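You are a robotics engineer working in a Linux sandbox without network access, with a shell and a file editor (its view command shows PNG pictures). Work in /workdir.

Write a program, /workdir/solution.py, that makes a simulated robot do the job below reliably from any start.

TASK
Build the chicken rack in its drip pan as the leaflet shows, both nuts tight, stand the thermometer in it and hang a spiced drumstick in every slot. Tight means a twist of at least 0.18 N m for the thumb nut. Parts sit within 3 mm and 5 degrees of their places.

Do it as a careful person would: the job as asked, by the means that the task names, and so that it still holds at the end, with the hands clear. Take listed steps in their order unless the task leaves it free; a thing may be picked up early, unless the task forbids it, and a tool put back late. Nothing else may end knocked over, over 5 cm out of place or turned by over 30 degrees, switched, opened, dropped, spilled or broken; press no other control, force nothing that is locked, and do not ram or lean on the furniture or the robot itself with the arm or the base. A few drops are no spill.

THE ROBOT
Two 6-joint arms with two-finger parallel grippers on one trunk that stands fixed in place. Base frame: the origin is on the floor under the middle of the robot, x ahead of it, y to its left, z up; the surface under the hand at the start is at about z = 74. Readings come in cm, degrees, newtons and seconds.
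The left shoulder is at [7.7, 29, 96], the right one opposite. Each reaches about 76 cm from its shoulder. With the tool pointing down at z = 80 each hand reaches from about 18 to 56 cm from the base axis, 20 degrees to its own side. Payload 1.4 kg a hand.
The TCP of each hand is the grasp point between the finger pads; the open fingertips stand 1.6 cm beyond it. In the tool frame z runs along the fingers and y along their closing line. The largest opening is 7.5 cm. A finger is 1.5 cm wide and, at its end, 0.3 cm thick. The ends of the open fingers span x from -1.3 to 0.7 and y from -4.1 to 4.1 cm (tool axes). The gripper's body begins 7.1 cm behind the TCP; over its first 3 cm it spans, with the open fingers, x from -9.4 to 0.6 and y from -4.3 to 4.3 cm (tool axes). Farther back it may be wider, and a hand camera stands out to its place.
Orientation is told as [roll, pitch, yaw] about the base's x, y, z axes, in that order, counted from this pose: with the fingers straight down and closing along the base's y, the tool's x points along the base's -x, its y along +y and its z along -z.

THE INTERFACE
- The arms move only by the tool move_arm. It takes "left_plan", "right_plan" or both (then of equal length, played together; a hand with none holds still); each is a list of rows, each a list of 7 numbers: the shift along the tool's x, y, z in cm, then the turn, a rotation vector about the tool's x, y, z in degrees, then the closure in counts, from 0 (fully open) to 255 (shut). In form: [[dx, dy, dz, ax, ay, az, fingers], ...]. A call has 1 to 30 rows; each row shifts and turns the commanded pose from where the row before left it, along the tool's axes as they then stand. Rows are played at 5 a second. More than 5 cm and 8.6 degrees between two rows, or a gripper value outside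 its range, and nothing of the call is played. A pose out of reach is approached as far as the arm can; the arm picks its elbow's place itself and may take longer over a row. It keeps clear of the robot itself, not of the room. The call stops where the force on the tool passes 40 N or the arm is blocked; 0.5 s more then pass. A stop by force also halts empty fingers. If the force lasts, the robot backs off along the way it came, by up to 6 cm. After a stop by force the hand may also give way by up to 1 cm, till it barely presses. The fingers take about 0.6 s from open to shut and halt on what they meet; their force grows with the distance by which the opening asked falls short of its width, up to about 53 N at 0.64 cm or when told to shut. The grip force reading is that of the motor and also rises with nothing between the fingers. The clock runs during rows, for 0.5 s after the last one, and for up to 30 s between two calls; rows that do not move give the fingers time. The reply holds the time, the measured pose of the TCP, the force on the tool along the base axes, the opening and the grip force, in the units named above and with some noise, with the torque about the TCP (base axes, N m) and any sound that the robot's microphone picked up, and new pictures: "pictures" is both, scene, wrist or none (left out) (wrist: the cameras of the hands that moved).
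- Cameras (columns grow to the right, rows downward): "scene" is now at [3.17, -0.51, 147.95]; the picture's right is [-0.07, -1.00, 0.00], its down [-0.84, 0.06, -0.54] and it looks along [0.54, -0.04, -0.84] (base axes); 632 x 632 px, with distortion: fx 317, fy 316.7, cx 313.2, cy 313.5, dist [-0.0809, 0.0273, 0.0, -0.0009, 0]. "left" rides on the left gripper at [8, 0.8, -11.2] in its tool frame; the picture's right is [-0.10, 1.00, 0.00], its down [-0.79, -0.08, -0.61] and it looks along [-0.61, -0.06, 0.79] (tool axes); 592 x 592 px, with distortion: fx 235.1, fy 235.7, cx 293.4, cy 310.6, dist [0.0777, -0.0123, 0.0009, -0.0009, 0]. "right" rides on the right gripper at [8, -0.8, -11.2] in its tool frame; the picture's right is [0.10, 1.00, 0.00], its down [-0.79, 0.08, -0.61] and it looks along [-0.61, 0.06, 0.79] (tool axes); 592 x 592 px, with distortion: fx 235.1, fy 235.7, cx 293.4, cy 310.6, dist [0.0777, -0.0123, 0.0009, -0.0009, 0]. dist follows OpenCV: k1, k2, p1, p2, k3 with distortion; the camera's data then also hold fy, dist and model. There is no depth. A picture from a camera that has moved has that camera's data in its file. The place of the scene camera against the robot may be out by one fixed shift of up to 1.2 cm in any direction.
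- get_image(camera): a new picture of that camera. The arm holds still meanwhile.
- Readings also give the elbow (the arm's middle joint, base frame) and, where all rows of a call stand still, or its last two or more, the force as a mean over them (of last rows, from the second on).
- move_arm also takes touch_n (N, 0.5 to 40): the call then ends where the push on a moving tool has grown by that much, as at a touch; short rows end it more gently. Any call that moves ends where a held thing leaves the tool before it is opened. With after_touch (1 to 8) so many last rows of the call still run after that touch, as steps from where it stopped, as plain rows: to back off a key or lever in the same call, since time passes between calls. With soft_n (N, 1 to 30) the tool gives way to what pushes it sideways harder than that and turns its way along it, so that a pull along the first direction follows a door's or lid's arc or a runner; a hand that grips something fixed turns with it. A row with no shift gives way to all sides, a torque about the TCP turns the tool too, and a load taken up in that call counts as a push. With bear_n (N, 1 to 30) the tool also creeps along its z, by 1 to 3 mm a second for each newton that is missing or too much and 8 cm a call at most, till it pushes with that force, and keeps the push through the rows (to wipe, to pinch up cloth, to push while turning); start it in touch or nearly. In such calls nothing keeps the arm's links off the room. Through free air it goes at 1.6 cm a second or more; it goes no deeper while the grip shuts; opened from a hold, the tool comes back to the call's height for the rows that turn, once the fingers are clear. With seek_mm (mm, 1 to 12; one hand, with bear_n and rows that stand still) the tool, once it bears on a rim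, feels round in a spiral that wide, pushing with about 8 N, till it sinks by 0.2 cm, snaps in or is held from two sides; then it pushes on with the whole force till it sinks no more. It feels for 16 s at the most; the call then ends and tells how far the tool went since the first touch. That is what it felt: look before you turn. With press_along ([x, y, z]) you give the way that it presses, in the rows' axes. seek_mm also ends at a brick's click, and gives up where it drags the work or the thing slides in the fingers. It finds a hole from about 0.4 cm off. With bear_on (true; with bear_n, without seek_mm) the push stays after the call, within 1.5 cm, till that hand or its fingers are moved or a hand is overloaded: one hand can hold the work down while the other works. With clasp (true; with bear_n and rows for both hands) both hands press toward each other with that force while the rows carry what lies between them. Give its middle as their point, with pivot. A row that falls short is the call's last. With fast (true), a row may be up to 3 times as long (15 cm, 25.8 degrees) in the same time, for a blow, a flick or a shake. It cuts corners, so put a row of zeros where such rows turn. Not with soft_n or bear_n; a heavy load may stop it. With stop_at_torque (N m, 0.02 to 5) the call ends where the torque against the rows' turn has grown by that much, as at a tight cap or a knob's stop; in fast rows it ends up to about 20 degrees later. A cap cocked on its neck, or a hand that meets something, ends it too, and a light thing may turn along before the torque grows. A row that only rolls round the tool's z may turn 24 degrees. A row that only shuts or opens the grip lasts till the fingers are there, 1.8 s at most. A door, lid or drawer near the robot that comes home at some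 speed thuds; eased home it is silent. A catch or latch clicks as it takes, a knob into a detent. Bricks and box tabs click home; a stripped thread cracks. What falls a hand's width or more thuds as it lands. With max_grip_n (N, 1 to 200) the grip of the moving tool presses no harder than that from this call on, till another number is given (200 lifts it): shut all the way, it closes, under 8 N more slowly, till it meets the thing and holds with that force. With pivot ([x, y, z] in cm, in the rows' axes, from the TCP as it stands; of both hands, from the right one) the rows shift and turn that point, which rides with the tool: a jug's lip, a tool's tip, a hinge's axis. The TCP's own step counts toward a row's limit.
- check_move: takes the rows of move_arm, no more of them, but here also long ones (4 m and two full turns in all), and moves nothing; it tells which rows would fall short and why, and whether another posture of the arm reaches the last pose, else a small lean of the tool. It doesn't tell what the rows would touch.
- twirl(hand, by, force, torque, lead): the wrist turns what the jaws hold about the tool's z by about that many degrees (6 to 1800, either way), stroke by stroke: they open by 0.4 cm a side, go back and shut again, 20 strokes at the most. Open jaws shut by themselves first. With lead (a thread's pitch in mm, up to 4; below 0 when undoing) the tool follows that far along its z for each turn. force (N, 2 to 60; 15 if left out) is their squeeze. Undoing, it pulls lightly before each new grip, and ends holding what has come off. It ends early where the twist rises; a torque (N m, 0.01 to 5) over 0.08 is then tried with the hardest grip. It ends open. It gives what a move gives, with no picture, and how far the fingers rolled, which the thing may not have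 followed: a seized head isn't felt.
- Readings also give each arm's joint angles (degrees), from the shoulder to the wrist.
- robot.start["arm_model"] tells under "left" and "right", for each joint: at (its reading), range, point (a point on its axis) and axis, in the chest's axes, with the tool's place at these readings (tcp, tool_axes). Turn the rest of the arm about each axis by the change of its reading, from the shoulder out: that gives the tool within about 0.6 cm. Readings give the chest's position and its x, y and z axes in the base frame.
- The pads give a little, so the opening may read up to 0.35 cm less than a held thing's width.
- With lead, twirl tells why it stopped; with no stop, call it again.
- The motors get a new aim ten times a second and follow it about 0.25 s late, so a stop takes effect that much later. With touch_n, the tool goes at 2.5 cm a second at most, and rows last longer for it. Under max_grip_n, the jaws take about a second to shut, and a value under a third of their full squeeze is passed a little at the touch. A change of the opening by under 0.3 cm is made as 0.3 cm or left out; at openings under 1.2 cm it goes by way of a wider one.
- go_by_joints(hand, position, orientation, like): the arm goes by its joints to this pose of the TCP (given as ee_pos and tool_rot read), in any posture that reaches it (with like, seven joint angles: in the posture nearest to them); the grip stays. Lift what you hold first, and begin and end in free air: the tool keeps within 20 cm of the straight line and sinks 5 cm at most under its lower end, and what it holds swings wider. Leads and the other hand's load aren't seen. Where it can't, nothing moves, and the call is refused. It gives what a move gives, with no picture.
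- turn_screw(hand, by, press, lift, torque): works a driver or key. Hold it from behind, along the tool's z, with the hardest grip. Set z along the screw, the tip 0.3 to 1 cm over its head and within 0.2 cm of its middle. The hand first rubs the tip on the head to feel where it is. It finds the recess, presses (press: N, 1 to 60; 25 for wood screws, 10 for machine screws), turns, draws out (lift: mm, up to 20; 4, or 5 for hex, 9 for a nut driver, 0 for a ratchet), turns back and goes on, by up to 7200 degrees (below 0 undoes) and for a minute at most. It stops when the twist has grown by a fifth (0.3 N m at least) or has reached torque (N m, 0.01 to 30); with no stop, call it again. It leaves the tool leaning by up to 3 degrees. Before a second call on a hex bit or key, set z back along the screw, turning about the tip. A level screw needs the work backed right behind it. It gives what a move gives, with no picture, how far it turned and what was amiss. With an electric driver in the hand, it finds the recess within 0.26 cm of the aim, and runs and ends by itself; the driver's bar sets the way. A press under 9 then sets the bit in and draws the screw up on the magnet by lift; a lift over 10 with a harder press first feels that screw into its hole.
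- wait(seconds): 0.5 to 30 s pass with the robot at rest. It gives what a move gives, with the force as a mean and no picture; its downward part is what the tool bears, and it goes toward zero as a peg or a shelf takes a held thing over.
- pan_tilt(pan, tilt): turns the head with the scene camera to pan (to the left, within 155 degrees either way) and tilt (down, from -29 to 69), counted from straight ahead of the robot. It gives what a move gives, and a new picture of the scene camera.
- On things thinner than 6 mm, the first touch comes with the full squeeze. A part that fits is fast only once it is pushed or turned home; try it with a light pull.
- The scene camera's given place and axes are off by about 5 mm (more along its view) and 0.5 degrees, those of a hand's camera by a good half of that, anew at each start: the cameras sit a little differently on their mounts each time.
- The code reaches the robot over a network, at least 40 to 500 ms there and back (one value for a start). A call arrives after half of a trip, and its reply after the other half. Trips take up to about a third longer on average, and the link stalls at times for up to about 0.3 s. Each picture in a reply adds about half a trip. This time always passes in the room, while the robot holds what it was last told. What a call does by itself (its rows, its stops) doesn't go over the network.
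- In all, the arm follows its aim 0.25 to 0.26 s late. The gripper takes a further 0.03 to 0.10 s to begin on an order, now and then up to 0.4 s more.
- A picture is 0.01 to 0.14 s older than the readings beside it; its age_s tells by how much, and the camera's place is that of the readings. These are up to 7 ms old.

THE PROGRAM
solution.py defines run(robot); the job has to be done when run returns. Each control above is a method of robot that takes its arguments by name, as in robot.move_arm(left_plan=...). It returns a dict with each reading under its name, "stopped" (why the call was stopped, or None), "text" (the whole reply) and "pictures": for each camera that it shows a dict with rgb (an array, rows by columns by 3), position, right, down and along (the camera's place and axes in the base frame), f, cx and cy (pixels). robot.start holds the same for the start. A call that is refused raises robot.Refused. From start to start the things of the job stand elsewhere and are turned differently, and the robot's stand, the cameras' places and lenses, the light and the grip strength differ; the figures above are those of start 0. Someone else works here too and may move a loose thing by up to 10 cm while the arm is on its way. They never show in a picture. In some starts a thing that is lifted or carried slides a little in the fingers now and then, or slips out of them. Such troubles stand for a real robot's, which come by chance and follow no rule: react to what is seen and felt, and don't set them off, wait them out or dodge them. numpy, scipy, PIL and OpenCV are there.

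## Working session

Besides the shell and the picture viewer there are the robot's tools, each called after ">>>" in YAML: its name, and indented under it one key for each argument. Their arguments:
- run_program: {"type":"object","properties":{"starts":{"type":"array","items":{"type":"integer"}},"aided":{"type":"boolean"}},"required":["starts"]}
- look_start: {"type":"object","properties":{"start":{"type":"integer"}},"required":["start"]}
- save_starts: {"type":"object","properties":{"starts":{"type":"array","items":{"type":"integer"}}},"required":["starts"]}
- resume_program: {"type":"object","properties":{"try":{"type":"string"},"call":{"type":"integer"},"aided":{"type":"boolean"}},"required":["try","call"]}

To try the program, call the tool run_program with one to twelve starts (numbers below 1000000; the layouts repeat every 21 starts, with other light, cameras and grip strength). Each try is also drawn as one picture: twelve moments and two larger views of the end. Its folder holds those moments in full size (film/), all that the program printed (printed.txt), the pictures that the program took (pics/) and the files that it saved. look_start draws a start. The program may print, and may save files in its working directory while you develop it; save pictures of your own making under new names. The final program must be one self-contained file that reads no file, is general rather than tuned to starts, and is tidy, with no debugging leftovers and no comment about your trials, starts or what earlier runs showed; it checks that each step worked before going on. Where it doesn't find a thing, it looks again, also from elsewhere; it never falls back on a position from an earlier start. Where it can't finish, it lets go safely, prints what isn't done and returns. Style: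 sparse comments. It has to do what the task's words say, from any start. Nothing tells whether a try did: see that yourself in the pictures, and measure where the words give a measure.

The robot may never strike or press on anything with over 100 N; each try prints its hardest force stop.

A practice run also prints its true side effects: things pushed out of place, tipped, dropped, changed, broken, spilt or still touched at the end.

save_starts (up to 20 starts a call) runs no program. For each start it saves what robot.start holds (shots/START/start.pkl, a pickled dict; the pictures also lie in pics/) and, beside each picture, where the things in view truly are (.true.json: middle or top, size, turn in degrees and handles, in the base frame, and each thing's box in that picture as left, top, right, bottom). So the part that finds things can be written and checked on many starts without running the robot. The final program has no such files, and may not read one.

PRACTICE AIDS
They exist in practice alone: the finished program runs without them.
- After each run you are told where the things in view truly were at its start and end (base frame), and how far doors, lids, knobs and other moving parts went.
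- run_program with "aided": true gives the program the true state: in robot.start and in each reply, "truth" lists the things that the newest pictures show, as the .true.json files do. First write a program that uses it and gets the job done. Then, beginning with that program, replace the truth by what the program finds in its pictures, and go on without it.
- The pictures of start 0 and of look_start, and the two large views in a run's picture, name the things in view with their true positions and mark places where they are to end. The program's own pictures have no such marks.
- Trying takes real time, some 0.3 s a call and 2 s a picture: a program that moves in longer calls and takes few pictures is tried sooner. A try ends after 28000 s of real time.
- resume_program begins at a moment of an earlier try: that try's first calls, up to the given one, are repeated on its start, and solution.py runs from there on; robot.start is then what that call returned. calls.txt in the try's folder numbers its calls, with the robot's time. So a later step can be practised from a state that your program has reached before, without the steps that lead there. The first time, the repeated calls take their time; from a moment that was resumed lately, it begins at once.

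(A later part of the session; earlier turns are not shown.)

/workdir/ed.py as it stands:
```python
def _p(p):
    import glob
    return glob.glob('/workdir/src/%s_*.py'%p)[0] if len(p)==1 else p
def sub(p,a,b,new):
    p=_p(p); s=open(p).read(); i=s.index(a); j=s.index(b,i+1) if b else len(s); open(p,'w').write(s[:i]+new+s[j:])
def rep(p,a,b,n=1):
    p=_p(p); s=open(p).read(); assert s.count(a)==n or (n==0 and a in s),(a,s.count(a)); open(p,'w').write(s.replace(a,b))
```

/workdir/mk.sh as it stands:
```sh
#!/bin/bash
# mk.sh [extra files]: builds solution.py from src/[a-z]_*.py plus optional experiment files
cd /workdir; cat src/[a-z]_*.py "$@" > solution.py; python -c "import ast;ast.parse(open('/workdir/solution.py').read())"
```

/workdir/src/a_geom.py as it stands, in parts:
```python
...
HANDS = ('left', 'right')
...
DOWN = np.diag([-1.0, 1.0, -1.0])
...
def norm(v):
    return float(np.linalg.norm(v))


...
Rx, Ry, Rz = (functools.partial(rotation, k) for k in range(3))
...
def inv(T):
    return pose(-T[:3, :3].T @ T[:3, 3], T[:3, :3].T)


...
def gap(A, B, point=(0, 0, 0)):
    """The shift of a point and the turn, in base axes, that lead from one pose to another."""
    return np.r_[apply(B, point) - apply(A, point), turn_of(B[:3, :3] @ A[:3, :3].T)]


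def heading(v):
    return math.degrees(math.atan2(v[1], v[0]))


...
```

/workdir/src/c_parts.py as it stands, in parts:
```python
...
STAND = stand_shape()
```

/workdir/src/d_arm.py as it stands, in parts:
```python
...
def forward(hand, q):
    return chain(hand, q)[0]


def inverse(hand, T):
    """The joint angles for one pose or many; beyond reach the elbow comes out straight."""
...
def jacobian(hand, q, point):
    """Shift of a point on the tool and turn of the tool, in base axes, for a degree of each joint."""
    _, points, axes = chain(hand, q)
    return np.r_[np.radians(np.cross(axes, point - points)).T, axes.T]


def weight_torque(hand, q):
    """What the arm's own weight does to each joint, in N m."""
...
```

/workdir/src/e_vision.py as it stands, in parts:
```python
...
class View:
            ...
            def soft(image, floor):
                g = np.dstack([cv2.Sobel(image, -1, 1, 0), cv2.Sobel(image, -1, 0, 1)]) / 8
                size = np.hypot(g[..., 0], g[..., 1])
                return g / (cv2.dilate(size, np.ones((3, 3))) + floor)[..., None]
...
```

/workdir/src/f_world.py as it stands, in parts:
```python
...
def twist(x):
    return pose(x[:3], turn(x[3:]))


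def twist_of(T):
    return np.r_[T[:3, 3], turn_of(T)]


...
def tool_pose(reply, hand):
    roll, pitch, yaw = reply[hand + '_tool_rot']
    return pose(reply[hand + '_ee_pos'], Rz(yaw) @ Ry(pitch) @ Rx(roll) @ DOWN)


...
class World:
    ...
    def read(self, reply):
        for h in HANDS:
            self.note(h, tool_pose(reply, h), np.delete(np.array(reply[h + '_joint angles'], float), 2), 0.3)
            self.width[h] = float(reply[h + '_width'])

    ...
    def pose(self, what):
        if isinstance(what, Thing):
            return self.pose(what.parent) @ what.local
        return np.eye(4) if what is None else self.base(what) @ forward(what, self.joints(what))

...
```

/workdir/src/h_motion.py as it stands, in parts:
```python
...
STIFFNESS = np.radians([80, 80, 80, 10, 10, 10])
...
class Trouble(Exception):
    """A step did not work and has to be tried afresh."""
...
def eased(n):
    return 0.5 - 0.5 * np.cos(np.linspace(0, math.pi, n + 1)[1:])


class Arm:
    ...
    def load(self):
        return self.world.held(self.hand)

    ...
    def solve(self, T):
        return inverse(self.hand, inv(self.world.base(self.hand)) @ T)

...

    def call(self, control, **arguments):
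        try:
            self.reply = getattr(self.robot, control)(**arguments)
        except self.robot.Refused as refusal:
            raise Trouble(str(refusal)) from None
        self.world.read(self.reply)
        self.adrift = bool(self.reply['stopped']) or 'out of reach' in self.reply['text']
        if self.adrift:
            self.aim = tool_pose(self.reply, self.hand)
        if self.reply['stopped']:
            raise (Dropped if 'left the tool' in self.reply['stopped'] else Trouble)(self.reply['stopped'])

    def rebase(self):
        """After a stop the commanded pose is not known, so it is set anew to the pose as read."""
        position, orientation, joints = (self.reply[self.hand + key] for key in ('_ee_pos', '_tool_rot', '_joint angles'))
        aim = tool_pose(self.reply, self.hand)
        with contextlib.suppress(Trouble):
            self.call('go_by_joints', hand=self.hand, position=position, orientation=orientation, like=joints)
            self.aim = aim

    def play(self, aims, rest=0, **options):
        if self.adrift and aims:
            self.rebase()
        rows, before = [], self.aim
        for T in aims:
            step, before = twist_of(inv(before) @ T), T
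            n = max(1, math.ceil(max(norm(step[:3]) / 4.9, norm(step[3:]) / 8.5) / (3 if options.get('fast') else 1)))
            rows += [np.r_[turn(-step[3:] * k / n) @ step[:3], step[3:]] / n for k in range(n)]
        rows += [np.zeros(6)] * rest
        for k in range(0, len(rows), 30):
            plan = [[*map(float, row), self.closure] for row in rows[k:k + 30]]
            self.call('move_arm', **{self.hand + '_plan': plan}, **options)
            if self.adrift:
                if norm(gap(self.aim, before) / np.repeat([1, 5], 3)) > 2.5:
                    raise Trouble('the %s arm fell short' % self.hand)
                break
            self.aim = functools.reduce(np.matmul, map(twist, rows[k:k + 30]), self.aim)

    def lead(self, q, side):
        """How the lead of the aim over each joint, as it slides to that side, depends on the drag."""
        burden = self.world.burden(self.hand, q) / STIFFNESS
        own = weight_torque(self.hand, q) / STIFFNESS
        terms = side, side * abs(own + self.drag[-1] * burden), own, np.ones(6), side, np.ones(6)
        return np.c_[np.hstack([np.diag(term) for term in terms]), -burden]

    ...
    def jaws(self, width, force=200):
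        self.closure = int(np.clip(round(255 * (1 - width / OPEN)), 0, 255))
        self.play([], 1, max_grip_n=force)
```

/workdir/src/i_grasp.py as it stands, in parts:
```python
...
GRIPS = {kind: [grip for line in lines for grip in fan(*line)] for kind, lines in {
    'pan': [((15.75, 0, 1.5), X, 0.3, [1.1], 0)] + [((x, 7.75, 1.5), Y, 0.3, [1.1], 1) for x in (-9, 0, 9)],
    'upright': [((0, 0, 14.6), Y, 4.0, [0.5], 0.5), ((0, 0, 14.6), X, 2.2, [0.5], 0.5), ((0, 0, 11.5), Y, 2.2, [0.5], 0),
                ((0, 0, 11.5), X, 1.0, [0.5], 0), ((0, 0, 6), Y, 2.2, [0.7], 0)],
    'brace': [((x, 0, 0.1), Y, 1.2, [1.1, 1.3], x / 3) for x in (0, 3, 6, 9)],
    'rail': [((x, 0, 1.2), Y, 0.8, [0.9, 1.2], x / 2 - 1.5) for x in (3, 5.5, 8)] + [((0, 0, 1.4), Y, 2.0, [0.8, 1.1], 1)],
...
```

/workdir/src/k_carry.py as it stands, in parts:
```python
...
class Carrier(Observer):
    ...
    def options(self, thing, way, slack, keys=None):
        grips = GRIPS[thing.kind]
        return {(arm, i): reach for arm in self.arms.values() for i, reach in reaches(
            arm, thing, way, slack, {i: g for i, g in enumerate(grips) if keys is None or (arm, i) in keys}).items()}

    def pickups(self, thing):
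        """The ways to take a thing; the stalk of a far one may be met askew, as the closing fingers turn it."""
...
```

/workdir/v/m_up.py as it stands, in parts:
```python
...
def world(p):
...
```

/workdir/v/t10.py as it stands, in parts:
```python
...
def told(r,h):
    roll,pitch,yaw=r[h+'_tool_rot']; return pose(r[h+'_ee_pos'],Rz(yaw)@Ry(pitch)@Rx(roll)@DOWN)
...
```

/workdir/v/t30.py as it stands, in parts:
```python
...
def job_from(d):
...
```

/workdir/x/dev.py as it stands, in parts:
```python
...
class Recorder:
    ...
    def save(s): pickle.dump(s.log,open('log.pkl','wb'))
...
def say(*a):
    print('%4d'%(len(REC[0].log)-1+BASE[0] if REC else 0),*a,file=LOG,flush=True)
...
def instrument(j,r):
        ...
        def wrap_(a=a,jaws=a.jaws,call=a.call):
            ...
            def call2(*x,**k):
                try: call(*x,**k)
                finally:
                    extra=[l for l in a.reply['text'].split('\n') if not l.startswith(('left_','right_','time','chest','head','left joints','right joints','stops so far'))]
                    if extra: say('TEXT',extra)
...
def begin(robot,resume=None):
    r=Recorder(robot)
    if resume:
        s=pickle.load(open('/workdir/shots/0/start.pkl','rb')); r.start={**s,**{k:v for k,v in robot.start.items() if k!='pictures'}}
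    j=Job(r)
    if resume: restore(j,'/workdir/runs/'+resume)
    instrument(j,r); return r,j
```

View /workdir/v/a.png

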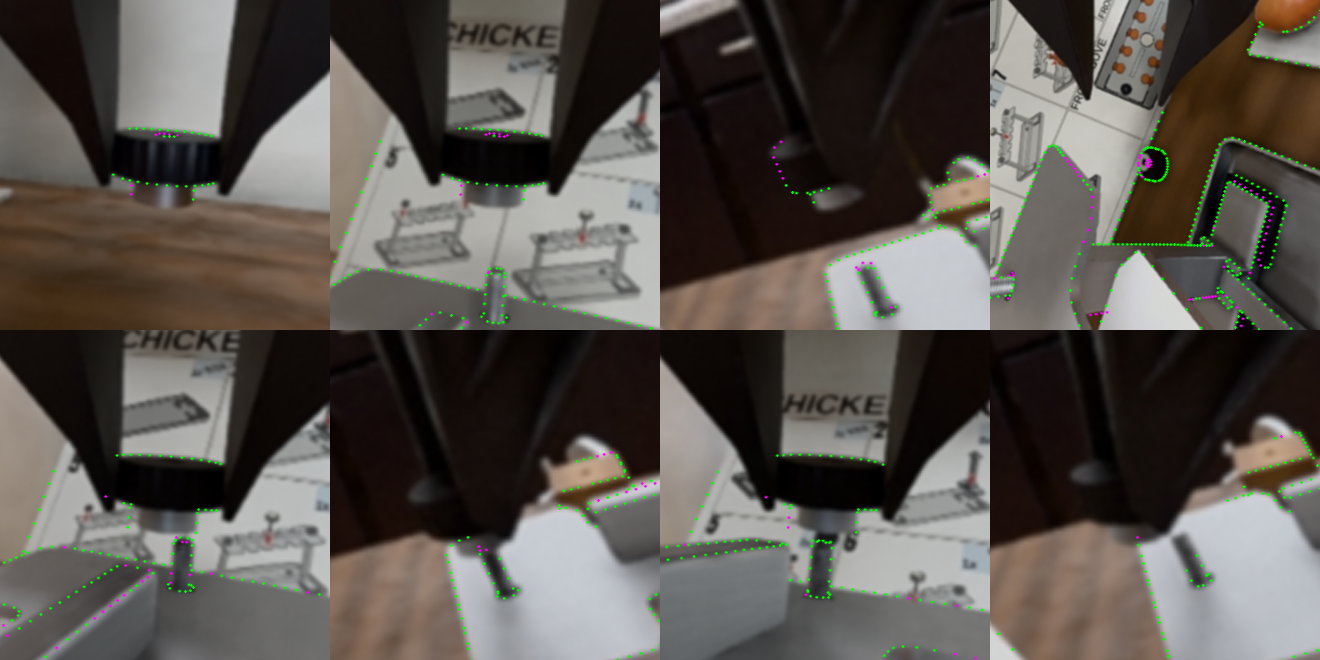

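```bash
cd /workdir
grep -h "felt" runs/0{29,30}_*/dbg.txt | awk '{gsub(/[\[\]]/," "); if($1!=p+2) printf "%s ",$5; p=$1}'; echo; cat > v/t33.py <<'EOF'
# t33.py RUN_startS ck : list loose things
exec(open('/workdir/v/t30.py').read().split("if __name__")[0])
def ck(run,n): return job_from(pickle.load(open(f'/workdir/runs/{run}/ck{n}.pkl','rb')))
if __name__=='__main__':
    j,w=ck(*sys.argv[1:3])
    for t in w.things:
        if t.kind in sys.argv[3:] and not t.done: print(t.kind,t.known,w.pose(t)[:3,3],round(heading(w.pose(t)[:,0])),t.kind in GRIPS and len(j.pickups(t)))
EOF
v/py v/t33.py 030_start25 493 nut block thermometer table; grep -E "find (nut|block|therm)|PLAN nut" runs/030_start25/dbg.txt;  grep -E "PLAN nut|DETOUR nut" runs/029_start4/dbg.txt; awk '$1>=312 && $1<=345' runs/030_start25/dbg.txt | cut -c1-180
```

```text
0.18 0.64 0.08 0.21 0.19 0.18 0.13 0.17 0.17 0.15 0.18 0.04 0.03 0.1 0. 0.07 0.12 -0.26 0.19 0.08 0.12 0.17 0.1 0.18 0.12 0.14 0.1 0.12 0.14 0.26 0.11 0.16 0.18 0.15 0.17 -0.05 0.06 0.13 0.06 0.11 0.17 0.03 0.2 0.06 -0.45 
nut True [ 16.68 -40.62  74.02] 0 0
thermometer True [ 54.92 -49.82  75.85] -51 78
block True [ 44.55 -46.06  74.03] 0 False
table True [47.71 -7.47 74.  ] 0 False
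  23 find block 2s 0.51(45,-46) 0.37(15,-50) 0.20(23,5)
  23 find thermometer 2s 0.65(55,-50) 0.32(14,-41) 0.28(49,-51)
  23 find nut 1s 0.82(64,-36) 0.40(17,-41) 0.26(34,10) 0.24(27,10)
 312 PLAN nut 2s right w 2.85 4.5 at [ 63. -36.  76.] q [-6. 67. 53. 37. 91.  2.] to [22. -8. 92.] q [ 50.  -6. 124.  49.  69. -56.] cost 0.9 1.1 2.4
 335 PLAN nut 2s right w 2.85 4.5 at [ 63. -36.  76.] q [-8. 54. 85.  2. 83. -8.] to [23. -8. 92.] q [ 38.  -5. 127.  52.  50. -79.] cost 1.1 1.2 2.7
 205 PLAN nut 2s right w 2.85 4.5 at [ 63. -36.  76.] q [ -5.  69.  50.  41. 100.  24.] to [22. -8. 92.] q [ 62.  -5. 123.  51. 110.  60.] cost 0.9 1.0 2.3
 341 DETOUR nut 5s right w 2.85 4.5 at [ 18. -42.  76.] q [-52.  49. 115.  56.  88.   4.] to [ 31. -54.  76.] q [-62.  65.  76.  71.  64.  38.] cost 1.3 1.2 5.4
 369 PLAN nut 1s right w 2.85 4.5 at [ 24. -40.  76.] q [-38.  30. 130.  36.  85.  20.] to [49. -3. 92.] q [  42.   41.   67.   65.  104. -114.] cost 0.9 4.0 5.3
 312 see lr inn 0.29 0.03 nu9 d7999998855 | pa 0.87 moved 0.00/0.0 | ra 0.89 moved 0.11/1.0 [ 0.04 -0.06  0.09]
 312   left [-0.09 -0.05  0.12] [-0.09 -0.05  0.15] [-0.09 -0.02  0.03] [-0.1  -0.02  0.06]
 312 STEP the near nut 465.4 560.7
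 312 PLAN nut 2s right w 2.85 4.5 at [ 63. -36.  76.] q [-6. 67. 53. 37. 91.  2.] to [22. -8. 92.] q [ 50.  -6. 124.  49.  69. -56.] cost 0.9 1.1 2.4
 321 see r inn 0.15 th4 d | nu 1.00 moved 0.01/0.0
 323 see r inn 0.06  d | nu 0.95 moved 0.02/0.0
 327 settle [0.66 0.13 0.61] [ 0.75 -0.    0.8 ] [ 0.61 -0.01  0.74] [0.54 0.   0.73] [0.3  0.01 0.45]
 329 see r inn 0.18  d | nu 0.98 moved 0.01/0.0
 334 settle [0.25 0.07 0.14] [0.26 0.01 0.61] [ 0.63 -0.04  0.59] [ 0.25 -0.02  0.18] [ 0.22 -0.02  0.7 ] [ 0.64 -0.07  0.75]
 334 TROUBLE the hand does not get to the nut ['fit_nut2275', 'bring1996', 'take1935']
 335 STEP the near nut 612.2 573.5
 335 PLAN nut 2s right w 2.85 4.5 at [ 63. -36.  76.] q [-8. 54. 85.  2. 83. -8.] to [23. -8. 92.] q [ 38.  -5. 127.  52.  50. -79.] cost 1.1 1.2 2.7
 339 see r inn 0.12  d | nu 0.98 moved 0.00/0.0
 341 see r inn 0.10  d | nu 0.98 moved 0.01/0.0
 344 see r inn 0.03  d | nu 0.96 moved 0.01/0.0
```

```bash
cd /workdir; cat v/t22.py; v/py v/t22.py 030_start25 right 320 334 1 | cut -c1-200 | head -70
```

```text
# joint-level aim vs reading: t22.py RUN hand a b
exec(open('/workdir/v/lib.py').read())
L=pickle.load(open('/workdir/runs/%s/log.pkl'%sys.argv[1],'rb')); h=sys.argv[2]
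aim=tool_pose(L[0][2],h)
for i,(n,kw,r) in enumerate(L):
    p=kw.get(h+'_plan'); path=[]
    if n=='go_by_joints' and kw['hand']==h: aim=tool_pose({h+'_ee_pos':kw['position'],h+'_tool_rot':kw['orientation']},h)
    if p:
        for row in p: aim=aim@twist(np.array(row[:6])); path.append(inverse(h,aim))
        if r['stopped']: aim=tool_pose(r,h)
    if p and int(sys.argv[3])<=i<=int(sys.argv[4]):
        q=inverse(h,tool_pose(r,h))
        if len(sys.argv)>5:
            for a in path: print('        ',a)
        print(i,'%.1f'%r['time'],len(p),p[-1][6],'q',q,'aim-q',inverse(h,aim)-q,r[h+'_ee_pos'],r[h+'_force'])
         [-5.07 57.5  63.37 32.73 90.94  0.37]
         [-5.98 58.48 59.25 35.14 90.85  1.63]
         [-6.89 59.47 57.   35.86 90.77  2.88]
         [-7.27 59.87 56.07 36.15 90.73  3.4 ]
320 589.4 4 104 q [-7.02 60.02 52.89 37.26 89.93  2.5 ] aim-q [-0.24 -0.14  3.19 -1.11  0.8   0.9 ] [63.51, -36.87, 82.14] [-3.3, 0.7, 1.0]
         [-6.75 60.37 55.37 34.89 90.31  2.86]
         [-6.57 60.68 55.67 34.42 90.12  2.73]
         [-6.32 61.14 56.06 33.75 89.85  2.53]
         [-6.03 61.67 56.45 33.04 89.55  2.3 ]
         [-5.84 62.18 56.75 32.41 89.45  2.1 ]
         [-5.79 62.55 56.93 32.   89.43  2.01]
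         [-5.79 62.68 56.99 31.85 89.42  2.  ]
         [-5.79 62.68 56.99 31.85 89.42  2.  ]
322 592.0 8 104 q [-6.31 62.68 52.97 34.31 89.65  2.5 ] aim-q [ 0.52  0.    4.02 -2.46 -0.22 -0.5 ] [64.05, -36.12, 79.91] [-2.4, -1.0, 1.2]
         [-6.07 61.43 54.59 33.04 92.46  2.84]
         [-6.07 61.43 54.59 33.04 92.46  2.84]
         [-6.07 61.44 56.03 33.05 90.72  2.84]
         [-6.07 61.44 56.62 33.06 90.24  2.84]
         [-6.07 61.44 56.91 33.06 89.99  2.84]
         [-6.07 61.44 56.91 33.06 89.99  2.84]
324 594.3 6 104 q [-6.35 62.65 52.55 34.68 90.28  2.55] aim-q [ 0.28 -1.21  4.36 -1.62 -0.29  0.29] [64.09, -36.35, 80.12] [0.9, 0.3, 0.0]
         [-6.17 61.43 56.11 33.45 90.65  2.76]
         [-6.17 61.43 56.82 33.46 90.65  2.76]
         [-6.17 61.43 57.17 33.46 90.65  2.76]
         [-6.17 61.43 57.17 33.46 90.65  2.76]
325 595.8 4 104 q [-6.38 62.73 52.47 35.08 90.4   2.62] aim-q [ 0.21 -1.3   4.71 -1.62  0.25  0.14] [63.94, -36.39, 80.03] [-1.2, 0.1, 0.1]
         [-6.2  61.57 56.28 33.95 90.76  2.84]
         [-6.2  61.57 56.88 33.96 90.76  2.84]
         [-6.2  61.57 57.18 33.96 90.76  2.84]
         [-6.2  61.57 57.18 33.96 90.76  2.84]
326 597.3 4 104 q [-6.38 62.74 52.48 35.26 90.39  2.63] aim-q [ 0.18 -1.18  4.7  -1.3   0.37  0.21] [63.86, -36.38, 79.99] [0.7, 0.4, 0.0]
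         [-6.21 59.64 54.94 32.87 90.74  2.84]
         [-6.21 59.64 54.94 32.87 90.74  2.84]
         [-6.21 63.03 54.95 34.96 90.74  2.84]
         [-6.21 63.55 54.95 35.47 90.74  2.84]
         [-6.21 63.81 54.95 35.73 90.74  2.84]
         [-6.21 63.81 54.95 35.73 90.74  2.84]
327 599.1 6 104 q [-6.35 63.56 51.29 36.73 90.4   2.59] aim-q [ 0.14  0.25  3.66 -1.    0.34  0.24] [63.62, -36.33, 79.66] [-1.8, -0.6, 0.6]
         [-6.36 64.03 54.88 34.12 90.35  2.75]
         [-6.84 64.41 55.26 33.3  89.79  2.6 ]
         [-7.13 64.95 55.72 32.2  89.65  2.4 ]
         [-7.19 65.54 56.11 31.13 89.51  2.2 ]
         [-7.23 65.98 56.36 30.37 89.41  2.06]
         [-7.24 66.15 56.44 30.1  89.37  2.01]
         [-7.24 66.15 56.44 30.1  89.37  2.01]
328 601.3 7 104 q [-6.77 65.86 52.52 32.38 89.73  2.38] aim-q [-0.47  0.28  3.92 -2.28 -0.36 -0.37] [64.03, -36.63, 77.3] [-1.4, 0.1, 1.4]
         [-6.65 64.91 54.72 33.72 92.05  2.7 ]
         [-6.65 64.91 54.72 33.72 92.05  2.7 ]
         [-6.65 64.91 54.72 31.74 90.36  2.7 ]
         [-6.65 64.91 54.72 31.24 89.94  2.7 ]
         [-6.65 64.91 54.72 30.99 89.73  2.7 ]
         [-6.65 64.91 54.72 30.99 89.73  2.7 ]
330 603.5 6 104 q [-6.74 65.98 50.98 34.1  90.08  2.51] aim-q [ 0.08 -1.07  3.73 -3.12 -0.35  0.19] [64.07, -36.69, 77.81] [-1.8, -0.2, 0.1]
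         [-6.58 64.9  54.74 31.24 90.39  2.71]
         [-6.58 64.9  55.42 30.68 90.39  2.71]
         [-6.58 64.9  55.77 30.4  90.39  2.71]
         [-6.58 64.9  55.77 30.4  90.39  2.71]
331 605.0 4 104 q [-6.7  66.08 51.28 32.82 90.14  2.52] aim-q [ 0.12 -1.18  4.48 -2.42  0.25  0.2 ] [64.41, -36.71, 77.73] [1.2, -1.0, 0.5]
         [-6.55 65.05 55.3  31.39 90.45  2.72]
         [-6.55 65.05 55.86 31.4  90.45  2.72]
         [-6.55 65.05 56.15 31.4  90.45  2.72]
         [-6.55 65.05 56.15 31.4  90.45  2.72]
332 606.5 4 104 q [-6.67 66.15 52.01 32.92 90.17  2.48] aim-q [ 0.13 -1.1   4.14 -1.52  0.28  0.24] [63.98, -36.64, 77.23] [2.2, -0.7, -0.2]
         [-6.52 65.16 54.61 34.16 90.47  2.68]
         [-6.52 65.16 54.61 34.16 90.47  2.68]
         [-6.52 65.16 54.61 32.08 90.47  2.68]
         [-6.52 65.16 54.61 31.56 90.47  2.68]
         [-6.52 65.16 54.6  31.3  90.47  2.68]
         [-6.52 65.16 54.6  31.3  90.47  2.68]
333 608.4 6 104 q [-6.66 65.76 51.12 34.19 90.17  2.48] aim-q [ 0.14 -0.6   3.48 -2.89  0.3   0.2 ] [64.04, -36.64, 77.94] [-2.6, 0.1, 0.0]
```

```bash
cd /workdir; cat > v/t34.py <<'EOF'
exec(open('/workdir/v/lib.py').read())
D=[]
for f in sorted(glob.glob('/workdir/runs/030_*/log.pkl')+glob.glob('/workdir/runs/029_*/log.pkl')):
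  L=pickle.load(open(f,'rb')); s=int(f.split('start')[1].split('/')[0])
  for h in HANDS:
    aim=tool_pose(L[0][2],h); q0=inverse(h,aim)
    for i,(n,kw,r) in enumerate(L):
        p=kw.get(h+'_plan'); a0=inverse(h,aim)
        if n=='go_by_joints' and kw['hand']==h: aim=tool_pose({h+'_ee_pos':kw['position'],h+'_tool_rot':kw['orientation']},h)
        if p:
            for row in p: aim=aim@twist(np.array(row[:6]))
            q=inverse(h,tool_pose(r,h))
            if not r['stopped'] and 'out of reach' not in r['text']: D.append(np.r_[s,h=='right',i,q,inverse(h,aim)-q,q-q0,inverse(h,aim)-a0,len(p),'030' in f,p[-1][6]])
            q0=q
D=np.array(D); np.save('/tmp/D.npy',D)
edges=[24,40,46,52,58,65,75,90,110,150]
print('q3    ',*['%11d'%e for e in edges[:-1]])
for s in sorted(set(D[D[:,28]==1,0])):
  for h in (1,):
    d=D[(D[:,0]==s)&(D[:,1]==h)&(D[:,28]==1)]
    print('%2d %d  '%(s,h),*['%5.1f %5.1f'%tuple(np.percentile(d[m,11],[3,97])) if m.sum()>2 else ' '*11 for a,b in zip(edges,edges[1:]) for m in [(d[:,5]>=a)&(d[:,5]<b)]])
EOF
v/py v/t34.py
```

```text
q3              24          40          46          52          58          65          75          90         110
 3 1                -0.4   3.2  -2.8   5.1  -1.6   4.1  -1.9   5.6  -3.0   3.7  -1.6   3.0  -6.3   1.5  -5.7   1.7
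 6 1    -0.7   1.7                          -1.6   0.2  -2.3  -1.4  -1.4   1.7  -1.8   0.9  -1.8   1.1  -2.0   1.1
13 1    -0.8   2.7   0.5   2.6  -0.8   1.8  -0.5   2.5  -1.0   2.6  -0.6   2.3  -1.1   2.0  -1.2   1.7  -1.1   1.5
15 1    -1.3   1.0  -1.3   1.0  -2.1   0.1  -1.7   0.9  -2.5   2.2  -1.7   1.2  -1.9   1.0  -1.9   1.1  -1.4   1.2
16 1                -2.4  -0.3  -3.0  -0.5  -3.1  -0.0  -3.0   1.3  -3.3   0.2  -2.3   0.8  -1.8   0.8  -1.9   0.8
17 1                -3.8  -1.8  -2.1   0.5  -2.8   0.8  -2.2   0.6  -2.6   0.9  -1.7   0.9  -1.7   1.1  -1.8   0.7
22 1                 0.2   2.5  -1.1   1.6  -0.3   0.9  -1.2   1.9  -1.4   1.8  -1.3   1.9  -1.4   1.5  -1.5   1.4
25 1                             3.5   5.7   3.3   4.7  -1.9   1.7  -1.6   1.6   1.2   3.0  -1.3   2.8  -1.0   2.0
26 1    -0.6   2.3  -2.1   2.2  -2.1   1.0  -1.3   0.8  -2.0   1.6  -1.2   1.9  -1.6   1.1  -1.5   1.0  -1.0   1.3
31 1                            -3.9  -0.4  -3.7  -0.3  -3.3   0.2  -2.8   0.6  -2.2   1.0  -1.9   1.0  -2.2   0.5
32 1    -0.2   3.2  -1.4   1.0  -2.5  -0.1  -2.6   1.3  -2.1   1.7  -1.1   1.7  -1.5   1.4  -1.3   1.4  -1.6   1.4
35 1                -0.9  -0.1  -2.9  -0.3  -2.7  -0.9  -2.0  -0.0  -1.8   1.0  -1.5   1.3  -1.3   1.2  -1.4   1.4
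```

```bash
cd /workdir; cat > v/t35.py <<'EOF'
exec(open('/workdir/v/lib.py').read())
for run in sys.argv[1:]:
  L=pickle.load(open(f'/workdir/runs/{run}/log.pkl','rb'))
  for h in ('right',):
    aim=tool_pose(L[0][2],h); G=[]; ev=[]
    for i,(n,kw,r) in enumerate(L):
        p=kw.get(h+'_plan')
        if n=='go_by_joints' and kw['hand']==h: aim=tool_pose({h+'_ee_pos':kw['position'],h+'_tool_rot':kw['orientation']},h); ev.append(i)
        if p:
            for row in p: aim=aim@twist(np.array(row[:6]))
            G.append(np.r_[i,gap(tool_pose(r,h),aim),inverse(h,aim)-inverse(h,tool_pose(r,h))])
    G=np.array(G); print(run,h,'rebased',ev)
    for k in range(0,len(G),45): print('  %4d'%G[k,0],np.median(G[k:k+45,1:7],0),np.median(G[k:k+45,7:],0))
EOF
v/py v/t35.py 030_start3 030_start25 030_start31
```

```text
030_start3 right rebased []
     3 [ 0.14  0.07  0.52  0.33 -1.02 -0.15] [-0.03 -0.63 -0.19 -0.35  0.22  0.01]
    91 [-0.05 -0.09  0.06  0.21  0.17 -0.12] [-0.15 -0.37  0.14 -0.01 -0.04 -0.04]
   317 [ 0.03 -0.11  0.2   0.48 -0.2   0.01] [-0.42 -1.05  0.71 -0.16 -0.48 -0.22]
   364 [ 0.05 -0.12  0.09  0.19  0.29 -0.77] [-0.4  -0.48 -0.09  0.05 -0.14  0.59]
   426 [ 0.06 -0.17 -0.58  0.11  0.93  0.02] [-0.14  1.25 -0.37  0.57  0.02 -0.22]
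   484 [-0.19 -0.26 -0.52  0.06  1.05  0.06] [-0.05  1.13 -0.37  0.92  0.1  -0.24]
   533 [-0.32 -0.27 -0.47 -0.06  0.89 -0.53] [0.01 0.66 0.12 0.7  0.59 0.42]
   587 [-0.11 -0.11  0.39  0.71 -0.6  -0.05] [-0.12 -0.66  0.55 -0.15 -0.54 -0.15]
   656 [-0.31 -0.04 -0.47  0.11  1.08 -0.07] [-0.22  0.57  0.8   0.14  0.4   0.15]
   715 [-2.07  1.33 -1.1   9.85  3.05 -0.29] [-1.44  2.97  1.5   3.65 -8.83  0.11]
   772 [-1.27  1.01  1.41 10.42  2.49 -0.29] [ -2.54   0.05  -0.55   6.48 -10.25  -3.77]
   839 [-1.81  1.36 -0.62 10.86  3.19 -0.01] [-1.55  3.34  0.24  4.81 -8.58 -2.9 ]
030_start25 right rebased []
     3 [ 0.26  0.25  0.41  0.55 -0.74 -0.15] [ 0.04 -0.73 -0.49 -0.73  0.24  0.22]
    79 [-0.55  0.18 -0.32  0.04  0.76 -0.17] [ 0.12 -0.3   0.84 -0.53  0.25  0.19]
   332 [-0.63  0.25 -0.22 -0.17  0.84 -0.13] [ 0.79 -0.44  1.18 -0.79 -0.15  1.34]
   404 [-0.64  0.17 -0.27  0.21  0.55  0.03] [ 0.84 -0.33  0.85 -0.43 -0.5   0.84]
   451 [-0.25  0.03 -0.28 -0.65 -0.28 -1.45] [ 0.56 -0.32  0.65 -0.36  1.02  1.96]
030_start31 right rebased []
     3 [ 0.22  0.15  0.2   0.38 -1.11 -0.21] [-0.    0.55 -0.36 -0.45 -0.06  0.44]
    85 [ 0.25  0.09  0.31  0.55 -0.29  0.19] [-0.13 -0.02 -0.54  0.09 -0.07 -0.29]
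   249 [ 0.1  -0.05  0.46  0.66 -0.26  0.23] [-0.41 -1.22  0.61 -0.16 -0.12 -0.38]
   301 [ 0.2  -0.04  0.2  -0.02 -0.19 -1.16] [-0.47 -0.12  0.38 -0.09 -0.02  0.65]
   354 [ 0.09  0.04 -0.54  0.34  0.79  0.21] [-0.09  1.52 -1.24  0.77 -0.2  -0.22]
   420 [ 0.09  0.12 -0.56  0.35  0.92  0.37] [-0.01  2.01 -2.14  1.37 -0.27 -0.32]
   471 [-0.05  0.2  -0.62  0.29  0.9   0.19] [ 0.13  2.08 -2.01  1.09 -0.1  -0.02]
   520 [-0.12  0.23 -0.82  0.41  0.77 -0.64] [ 0.37  1.68 -0.47  1.05  0.56  0.67]
   584 [ 0.26  0.36 -0.28  0.28 -0.05 -0.27] [ 0.45  1.33 -1.24  0.73 -0.71  0.78]
   657 [ 0.37  0.37  0.29  0.83 -0.38  0.06] [ 0.16  1.14 -1.15  0.22 -0.41  0.28]
   725 [ 0.43  0.39  0.4   0.78 -0.68  0.22] [ 0.27  0.43 -2.11  0.59 -0.73  0.14]
   787 [ 0.37  0.41  0.54  0.6  -0.64  0.17] [ 0.31  0.   -1.07  0.04 -0.2   0.25]
```

```bash
cd /workdir
cat > v/t36.py <<'EOF'
exec(open('/workdir/v/lib.py').read())
for run in sys.argv[2:]:
  L=pickle.load(open(f'/workdir/runs/{run}/log.pkl','rb'))
  for h in (sys.argv[1],):
    aim=tool_pose(L[0][2],h); G=[]; q0=inverse(h,aim)
    for i,(n,kw,r) in enumerate(L):
        p=kw.get(h+'_plan')
        if p:
            if r['stopped'] or 'out of reach' in r['text']: break
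            path=[inverse(h,aim)]
            for row in p: aim=aim@twist(np.array(row[:6])); path.append(inverse(h,aim))
            q=inverse(h,tool_pose(r,h)); d=np.diff(path,axis=0); mono=abs(d.sum(0))>.98*abs(d).sum(0)
            ok=mono&(abs(q-q0)>1.0); side=np.sign(q-q0); own=weight_torque(h,q)/STIFFNESS
            H=np.hstack([np.diag(t) for t in (side,side*abs(own),own)]); Ji=np.linalg.inv(jacobian(h,q,aim[:3,3]))
            for k in np.flatnonzero(ok): G.append(np.r_[i,k,(path[-1]-q)[k],H[k],Ji[k]])
            q0=q
    G=np.array(G); y=G[:,2]; H=G[:,3:21]; J=G[:,21:]
    knots=np.percentile(G[:,0],np.linspace(0,100,9)); B=np.array([np.interp(G[:,0],knots,e) for e in np.eye(9)]).T
    def fit(A):
        x=np.linalg.solve(A.T@A+.05*np.eye(A.shape[1]),A.T@y); r=y-A@x; return x,np.array([r[G[:,1]==k].std() for k in range(6)])
    E=np.eye(6)[G[:,1].astype(int)]
    print(run,h,len(y),'plain',fit(H)[1],'jointbias(t)',fit(np.c_[H,(B[:,:,None]*E[:,None]).reshape(len(y),-1)])[1],'shift(t)',fit(np.c_[H,(B[:,:,None]*J[:,None,:3]).reshape(len(y),-1)])[1])
    x,r=fit(np.c_[H,(B[:,:,None]*J[:,None]).reshape(len(y),-1)]); print('   6dof',r)
    for k,d in zip(knots,x[18:].reshape(9,6)): print('   %4d'%k,d)
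EOF
v/py v/t36.py right 030_start25 030_start31 030_start16
```

```text
030_start25 right 453 plain [0.42 0.5  1.07 0.77 0.36 0.72] jointbias(t) [0.2  0.27 0.54 0.67 0.23 0.55] shift(t) [0.19 0.29 0.29 0.55 0.35 0.45]
   6dof [0.18 0.22 0.25 0.48 0.22 0.44]
      3 [-0.27  0.1  -0.2   0.08  0.73  0.01]
     37 [ 0.34 -0.04  0.45 -0.24 -1.19 -0.07]
     99 [-0.07  0.08  0.15 -0.02 -0.23 -0.22]
    240 [-0.67  0.28 -0.25 -0.21  0.83 -0.31]
    343 [-0.9   0.35 -0.32 -0.25  0.75  0.25]
    405 [-0.51  0.32 -0.13  0.    0.59 -0.18]
    447 [-0.52  0.33 -0.27  0.28  0.28  0.03]
    471 [-0.32  0.13 -0.26 -0.28 -0.12 -0.18]
    495 [-0.74  0.19 -0.27 -0.39  0.58 -0.54]
030_start31 right 1254 plain [0.21 0.42 0.69 0.71 0.35 0.43] jointbias(t) [0.12 0.28 0.45 0.51 0.28 0.35] shift(t) [0.11 0.29 0.37 0.48 0.32 0.34]
   6dof [0.1  0.24 0.33 0.41 0.29 0.34]
      3 [ 0.27  0.08  0.11 -0.06 -0.54  0.08]
    142 [ 0.3  -0.08  0.17  0.19 -0.15 -0.04]
    310 [ 0.07 -0.08 -0.08  0.04  0.16  0.06]
    401 [ 0.07  0.13 -0.15  0.29  0.32  0.34]
    497 [-0.32  0.03 -0.86 -0.7   1.59  0.11]
    565 [ 0.06  0.37 -0.35  0.17  0.57 -0.13]
    669 [0.3  0.19 0.14 0.23 0.01 0.14]
    758 [0.38 0.24 0.03 0.19 0.07 0.01]
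    845 [ 0.18  0.3  -0.02  0.36  0.01  0.22]
030_start16 right 1294 plain [0.21 0.49 0.54 0.74 0.29 0.43] jointbias(t) [0.13 0.3  0.39 0.47 0.27 0.38] shift(t) [0.12 0.31 0.37 0.49 0.29 0.38]
   6dof [0.12 0.26 0.34 0.43 0.29 0.37]
      3 [ 0.13  0.07  0.21  0.16 -0.5   0.11]
    155 [ 0.06 -0.06  0.07  0.03 -0.03 -0.1 ]
    320 [ 0.15 -0.03  0.1   0.1   0.19 -0.04]
    418 [ 0.21 -0.05  0.41  0.03  0.12  0.09]
    472 [-0.   -0.15 -0.3  -0.61  1.    0.03]
    529 [-0.14 -0.1  -0.16 -0.57  0.86  0.16]
    621 [ 0.01  0.11  0.55  0.3  -0.2   0.12]
    715 [ 0.1   0.22  0.42  0.11 -0.08  0.12]
    914 [ 0.16  0.16  0.25  0.17  0.25 -0.15]
```

```bash
cd /workdir; cat > x/e9.py <<'EOF'

def run(robot):
    r, j = begin(robot); a=j.arms['right']; w=j.world; h='right'
    A=pose((36,-25,98),DOWN); rng=np.random.default_rng(1)
    def exact():
        a.call('go_by_joints',hand=h,position=[36,-25,98],orientation=[0,0,0]); a.aim=A
    def measure(tag):
        q=inverse(h,A); out=[]
        for s in (1,-1):
            a.play([forward(h,q+s*3*t) for t in [.5,1,1,1]+list(1-eased(6))],1); out.append(inverse(h,w.told[h])-q)
        m=np.mean(out,0); print(tag,gap(A,forward(h,q+m)),m,(out[0]-out[1])/2)
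    exact(); measure('exact'); measure('again')
    for _ in range(15): a.play([],2)
    measure('rests')
    for _ in range(4):
        a.play([A@twist(np.array([.004,.004,.004,.04,.04,.04])*k) for k in range(1,29)]+[A])
    measure('tiny'); exact()
    for _ in range(4):
        a.play([A@twist(np.array([.044,.044,.044,.0,.0,.0])*k) for k in range(1,29)]+[A])
    measure('small'); exact()
    q=inverse(h,A)
    for _ in range(8):
        d=rng.uniform(-1,1,6)*[20,10,15,30,40,50]; a.play([forward(h,q+d*t) for t in eased(14)]); a.play([forward(h,q+d*(1-t)) for t in eased(14)])
    measure('big'); exact()
    for _ in range(8):
        a.play([A@pose(R=Rz(90*t)) for t in eased(9)],fast=True); a.play([A@pose(R=Rz(90*(1-t))) for t in eased(9)],fast=True)
    measure('fast'); exact()
    for _ in range(6):
        a.jaws(0,20); a.jaws(4)
    measure('jaws'); exact(); measure('exact')
EOF
./mk.sh x/dev.py x/e9.py
```

```text
(no output)
```

>>> run_program:
  starts: [25]
  aided: true

```text
start 25: the program crashed; ended at 102 s after 37 calls; force stops 0; side effects: none; picture: runs/031_start25/film.png
truly, at the start (base frame, cm): drip pan middle [36.1, -5.2, 75.0], turned -80.0 degrees; rack upright middle [22.7, -44.5, 82.2], turned -84.0 degrees; rack upright middle [30.7, -46.0, 82.2], turned -102.0 degrees; cross brace middle [34.9, 41.1, 74.6], turned -91.0 degrees; slotted rail middle [37.6, 29.2, 75.0], turned -87.0 degrees; oven thermometer middle [55.2, -49.7, 75.8], turned -49.0 degrees; spiced drumstick middle [20.0, 14.9, 76.5], turned 179.0 degrees; spiced drumstick middle [27.0, 14.8, 76.5], turned 179.0 degrees; spiced drumstick middle [34.0, 14.6, 76.5], turned 179.0 degrees; spiced drumstick middle [41.0, 14.5, 76.5], turned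 179.0 degrees; spiced drumstick middle [48.0, 14.4, 76.5], turned 179.0 degrees; spiced drumstick middle [22.4, -25.7, 76.5], turned -2.0 degrees; spiced drumstick middle [29.4, -25.9, 76.5], turned -2.0 degrees; spiced drumstick middle [36.4, -26.2, 76.5], turned -2.0 degrees; spiced drumstick middle [43.4, -26.5, 76.5], turned -2.0 degrees; spiced drumstick middle [50.4, -26.7, 76.5], turned -2.0 degrees
truly, at the end (base frame, cm): drip pan middle [36.1, -5.2, 75.0], turned -80.0 degrees; rack upright middle [22.7, -44.5, 82.2], turned -84.0 degrees; rack upright middle [30.7, -46.0, 82.2], turned -102.0 degrees; cross brace middle [34.9, 41.1, 74.6], turned -91.0 degrees; slotted rail middle [37.6, 29.2, 75.0], turned -87.0 degrees; oven thermometer middle [55.2, -49.7, 75.8], turned -49.0 degrees; spiced drumstick middle [20.0, 14.9, 76.5], turned 179.0 degrees; spiced drumstick middle [27.0, 14.8, 76.5], turned 179.0 degrees; spiced drumstick middle [34.0, 14.6, 76.5], turned 179.0 degrees; spiced drumstick middle [41.0, 14.5, 76.5], turned 179.0 degrees; spiced drumstick middle [48.0, 14.4, 76.5], turned 179.0 degrees; spiced drumstick middle [22.4, -25.7, 76.5], turned -2.0 degrees; spiced drumstick middle [29.4, -25.9, 76.5], turned -2.0 degrees; spiced drumstick middle [36.4, -26.2, 76.5], turned -2.0 degrees; spiced drumstick middle [43.4, -26.5, 76.5], turned -2.0 degrees; spiced drumstick middle [50.4, -26.7, 76.5], turned -2.0 degrees
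exact [-0.08 -0.03 -0.12 -0.02  0.36 -0.14] [-0.07  0.15  0.15  0.07 -0.04  0.07] [0.54 1.04 0.98 0.55 0.58 0.79]
again [-0.03  0.01 -0.11 -0.13  0.16 -0.09] [ 0.07  0.09  0.15 -0.06  0.1   0.16] [0.48 1.31 0.35 0.8  0.59 0.58]
rests [ 0.   -0.   -0.07 -0.02  0.06 -0.09] [-0.01  0.05  0.1  -0.09  0.02  0.08] [0.44 1.03 0.84 0.48 0.51 0.64]
tiny [ 0.32 -0.44  0.33 -0.03  0.21  0.11] [-0.77  0.82 -1.78  1.17  0.01 -0.88] [0.33 1.08 0.82 0.58 0.43 0.43]
small [ 0.35 -0.44  0.28  0.03  0.36 -0.19] [-0.86  1.02 -1.9   1.24 -0.07 -0.67] [0.38 1.1  0.9  0.65 0.55 0.58]
Traceback (most recent call last):
  File "solution.py", line 2618, in run
    d=rng.uniform(-1,1,6)*[20,10,15,30,40,50]; a.play([forward(h,q+d*t) for t in eased(14)]); a.play([forward(h,q+d*(1-t)) for t in eased(14)])
                                               ~~~~~~^^^^^^^^^^^^^^^^^^^^^^^^^^^^^^^^^^^^^^^
  File "solution.py", line 1439, in play
    raise Trouble('the %s arm fell short' % self.hand)
<run_path>.Trouble: the right arm fell short
```

```bash
cd /workdir
cat > /tmp/e5.py <<'EOF'
exec(open('ed.py').read())
sub('h','    def call(self','    def lead(self','''    def call(self, control, **arguments):
        """Tells whether the arm fell short of its command."""
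        try:
            self.reply = getattr(self.robot, control)(**arguments)
        except self.robot.Refused as refusal:
            raise Trouble(str(refusal)) from None
        self.world.read(self.reply)
        stopped, short = self.reply['stopped'], 'out of reach' in self.reply['text']
        if stopped or short:
            self.aim, self.adrift = tool_pose(self.reply, self.hand), True
        if stopped:
            raise (Dropped if 'left the tool' in stopped else Trouble)(stopped)
        return short

    def rebase(self):
        """After a stop the commanded pose is not known, so it is set anew to the pose as read."""
        position, orientation, joints = (self.reply[self.hand + key] for key in ('_ee_pos', '_tool_rot', '_joint angles'))
        aim = tool_pose(self.reply, self.hand)
        with contextlib.suppress(Trouble):
            if not self.call('go_by_joints', hand=self.hand, position=position, orientation=orientation, like=joints):
                self.aim, self.adrift = aim, False

    def play(self, aims, rest=0, **options):
        """Commands these poses in rows that are rounded as the robot rounds them, so that no error builds up."""
        if self.adrift and aims:
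            self.rebase()
        rows, before = [], self.aim
        for T in aims:
            step = gap(before, T)
            for left in range(1 + int(max(norm(step[:3]) / 4.9, norm(step[3:]) / 8.5) / (3 if options.get('fast') else 1)), 0, -1):
                rows.append(np.round(twist_of(inv(before) @ T) / left, 2))
                before = before @ twist(rows[-1])
        rows += [np.zeros(6)] * rest
        for k in range(0, len(rows), 30):
            plan = [[*map(float, row), self.closure] for row in rows[k:k + 30]]
            if self.call('move_arm', **{self.hand + '_plan': plan}, **options):
                if norm(gap(self.aim, before) / np.repeat([1, 5], 3)) > 2.5:
                    raise Trouble('the %s arm fell short' % self.hand)
                break
            self.aim = functools.reduce(np.matmul, map(twist, rows[k:k + 30]), self.aim)

''')
rep('x/dev.py','try: call(*x,**k)\n','try: return call(*x,**k)\n                except Trouble as e: x[0]!="move_arm" and say("REFUSED",e); raise\n')
for f in ('v/t22.py','v/t34.py','v/t35.py','v/t36.py'): rep(f,'twist(np.array(row[:6]))','twist(np.round(row[:6],2))')
EOF
python /tmp/e5.py; v/py v/t36.py right 030_start25 030_start31 030_start16 | grep -v "^    *[0-9]* \["; v/py v/t34.py; ls v/; cat v/t23.py | head -40
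```

```text
030_start25 right 452 plain [0.3  0.38 0.99 0.71 0.34 0.63] jointbias(t) [0.17 0.22 0.49 0.64 0.22 0.52] shift(t) [0.2  0.28 0.28 0.55 0.34 0.45]
   6dof [0.18 0.21 0.24 0.48 0.21 0.44]
030_start31 right 1252 plain [0.08 0.31 0.32 0.5  0.29 0.35] jointbias(t) [0.08 0.23 0.29 0.39 0.27 0.34] shift(t) [0.09 0.29 0.35 0.44 0.29 0.34]
   6dof [0.08 0.23 0.3  0.38 0.28 0.34]
030_start16 right 1293 plain [0.12 0.35 0.34 0.51 0.29 0.38] jointbias(t) [0.11 0.26 0.33 0.44 0.27 0.37] shift(t) [0.12 0.3  0.37 0.47 0.29 0.37]
   6dof [0.12 0.27 0.34 0.42 0.29 0.37]
q3              24          40          46          52          58          65          75          90         110
 3 1                -0.7   1.6  -2.5   3.4  -2.5   2.6  -2.7   4.9  -3.6   2.4  -1.5   2.2  -6.1   1.2  -5.7   1.1
 6 1    -1.2   1.0                          -1.4   0.4  -2.0  -1.4  -1.1   2.0  -1.6   1.1  -1.6   1.3  -1.9   1.1
13 1    -3.0   0.6  -1.7   0.3  -2.5  -0.2  -1.5   1.2  -1.6   1.1  -1.3   1.2  -1.5   1.1  -1.4   1.1  -1.3   1.1
15 1    -1.0   1.1  -2.1   0.4  -2.3  -0.3  -1.1   0.3  -2.0   1.9  -1.7   1.1  -1.4   1.3  -1.5   1.2  -1.4   1.0
16 1                -1.1   1.1  -1.2   0.9  -2.1  -0.2  -1.4   1.2  -1.9   0.7  -1.4   1.2  -1.2   1.1  -1.3   0.9
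17 1                -2.2  -1.1  -2.0   0.5  -2.0   0.6  -1.2   1.0  -1.5   1.2  -1.6   1.1  -1.3   1.1  -1.1   0.9
22 1                -1.0   1.4  -2.4   0.3  -1.4  -0.3  -1.8   1.1  -1.9   1.0  -1.4   1.2  -1.4   1.1  -1.6   1.0
25 1                             3.2   5.2   3.0   4.5  -2.2   1.4  -1.8   1.4   1.0   2.8  -1.5   2.5  -1.3   1.7
26 1    -1.8   1.6  -1.7   1.6  -1.9   0.5  -1.5   0.6  -1.5   1.5  -1.4   1.3  -1.2   1.2  -1.4   1.1  -1.2   1.0
31 1                            -2.2   0.9  -1.9   0.5  -1.9   1.0  -1.4   1.2  -1.3   1.1  -1.2   1.1  -1.4   0.9
32 1    -1.9   1.4  -1.6   0.6  -2.1  -0.2  -2.0   0.9  -1.9   1.3  -1.3   1.5  -1.6   1.3  -1.4   1.1  -1.6   1.0
35 1                -0.1   1.2  -1.8   0.9  -1.7  -0.3  -1.4   0.4  -1.3   1.2  -1.5   1.2  -1.3   1.1  -1.4   1.0
a.png
a0.png
cal.pkl
crops.py
fake.py
hyst.py
lay.py
lib.py
m0.png
m1.png
m_fing.py
m_grip.py
m_grip2.py
m_pan.py
m_rail.py
m_room.py
m_up.py
m_up2.py
meas.py
mkworlds.py
mont.py
old_shape.py
py
show.py
sum.py
t1.py
t10.py
t11.py
t12.py
t13.py
t14.py
t15.py
t16.py
t17.py
t18.py
t19.py
t2.py
t20.py
t21.py
t22.py
t23.py
t24.py
t25.py
t26.py
t27.py
t28.py
t3.py
t30.py
t31.py
t32.py
t33.py
t34.py
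t35.py
t36.py
t4.py
t5.py
t6.py
t7.py
t8.py
t9.py
up.pkl
w0.pkl
w1.pkl
# where do the joints wander from the aim?
exec(open('/workdir/v/lib.py').read())
rows=[]
for d in sorted(glob.glob('/workdir/runs/%s/log.pkl'%sys.argv[1])):
  L=pickle.load(open(d,'rb'))
  for h in HANDS:
    aim=tool_pose(L[0][2],h); q0=None
    for i,(n,kw,r) in enumerate(L):
        p=kw.get(h+'_plan')
        if n=='go_by_joints' and kw['hand']==h: aim=tool_pose({h+'_ee_pos':kw['position'],h+'_tool_rot':kw['orientation']},h)
        if p:
            for row in p: aim=aim@twist(np.array(row[:6]))
            if r['stopped']: aim=tool_pose(r,h)
            q=inverse(h,tool_pose(r,h)); still=not np.abs(np.array(p)[:,:6]).any()
            rows.append((int(d.split('start')[1].split('/')[0]),i,h=='right',still,*q,*(inverse(h,aim)-q),*(q-q0 if q0 is not None else 0*q),r['time'])); q0=q
R=np.array(rows); np.save('/tmp/R.npy',R)
e=abs(R[:,10:16]).max(1)
for a in range(20,150,10):
    m=(R[:,6]>=a)&(R[:,6]<a+10); s=m&(R[:,3]==1)
    if m.any(): print(a,m.sum(),'frac>2.2: %.2f'%(e[m]>2.2).mean(),'sd',R[m,10:16].std(0),'still',s.sum(),np.sqrt((R[s,16:22]**2).mean(0)) if s.any() else '')
for st in np.unique(R[:,0]):
    m=(R[:,0]==st)&(R[:,6]<50); s=m&(R[:,3]==1); print(st,m.sum(),'%.2f'%(e[m]>2.2).mean(),R[m,4:10].mean(0),np.sqrt((R[s,16:22]**2).mean(0)) if s.any() else '')
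```

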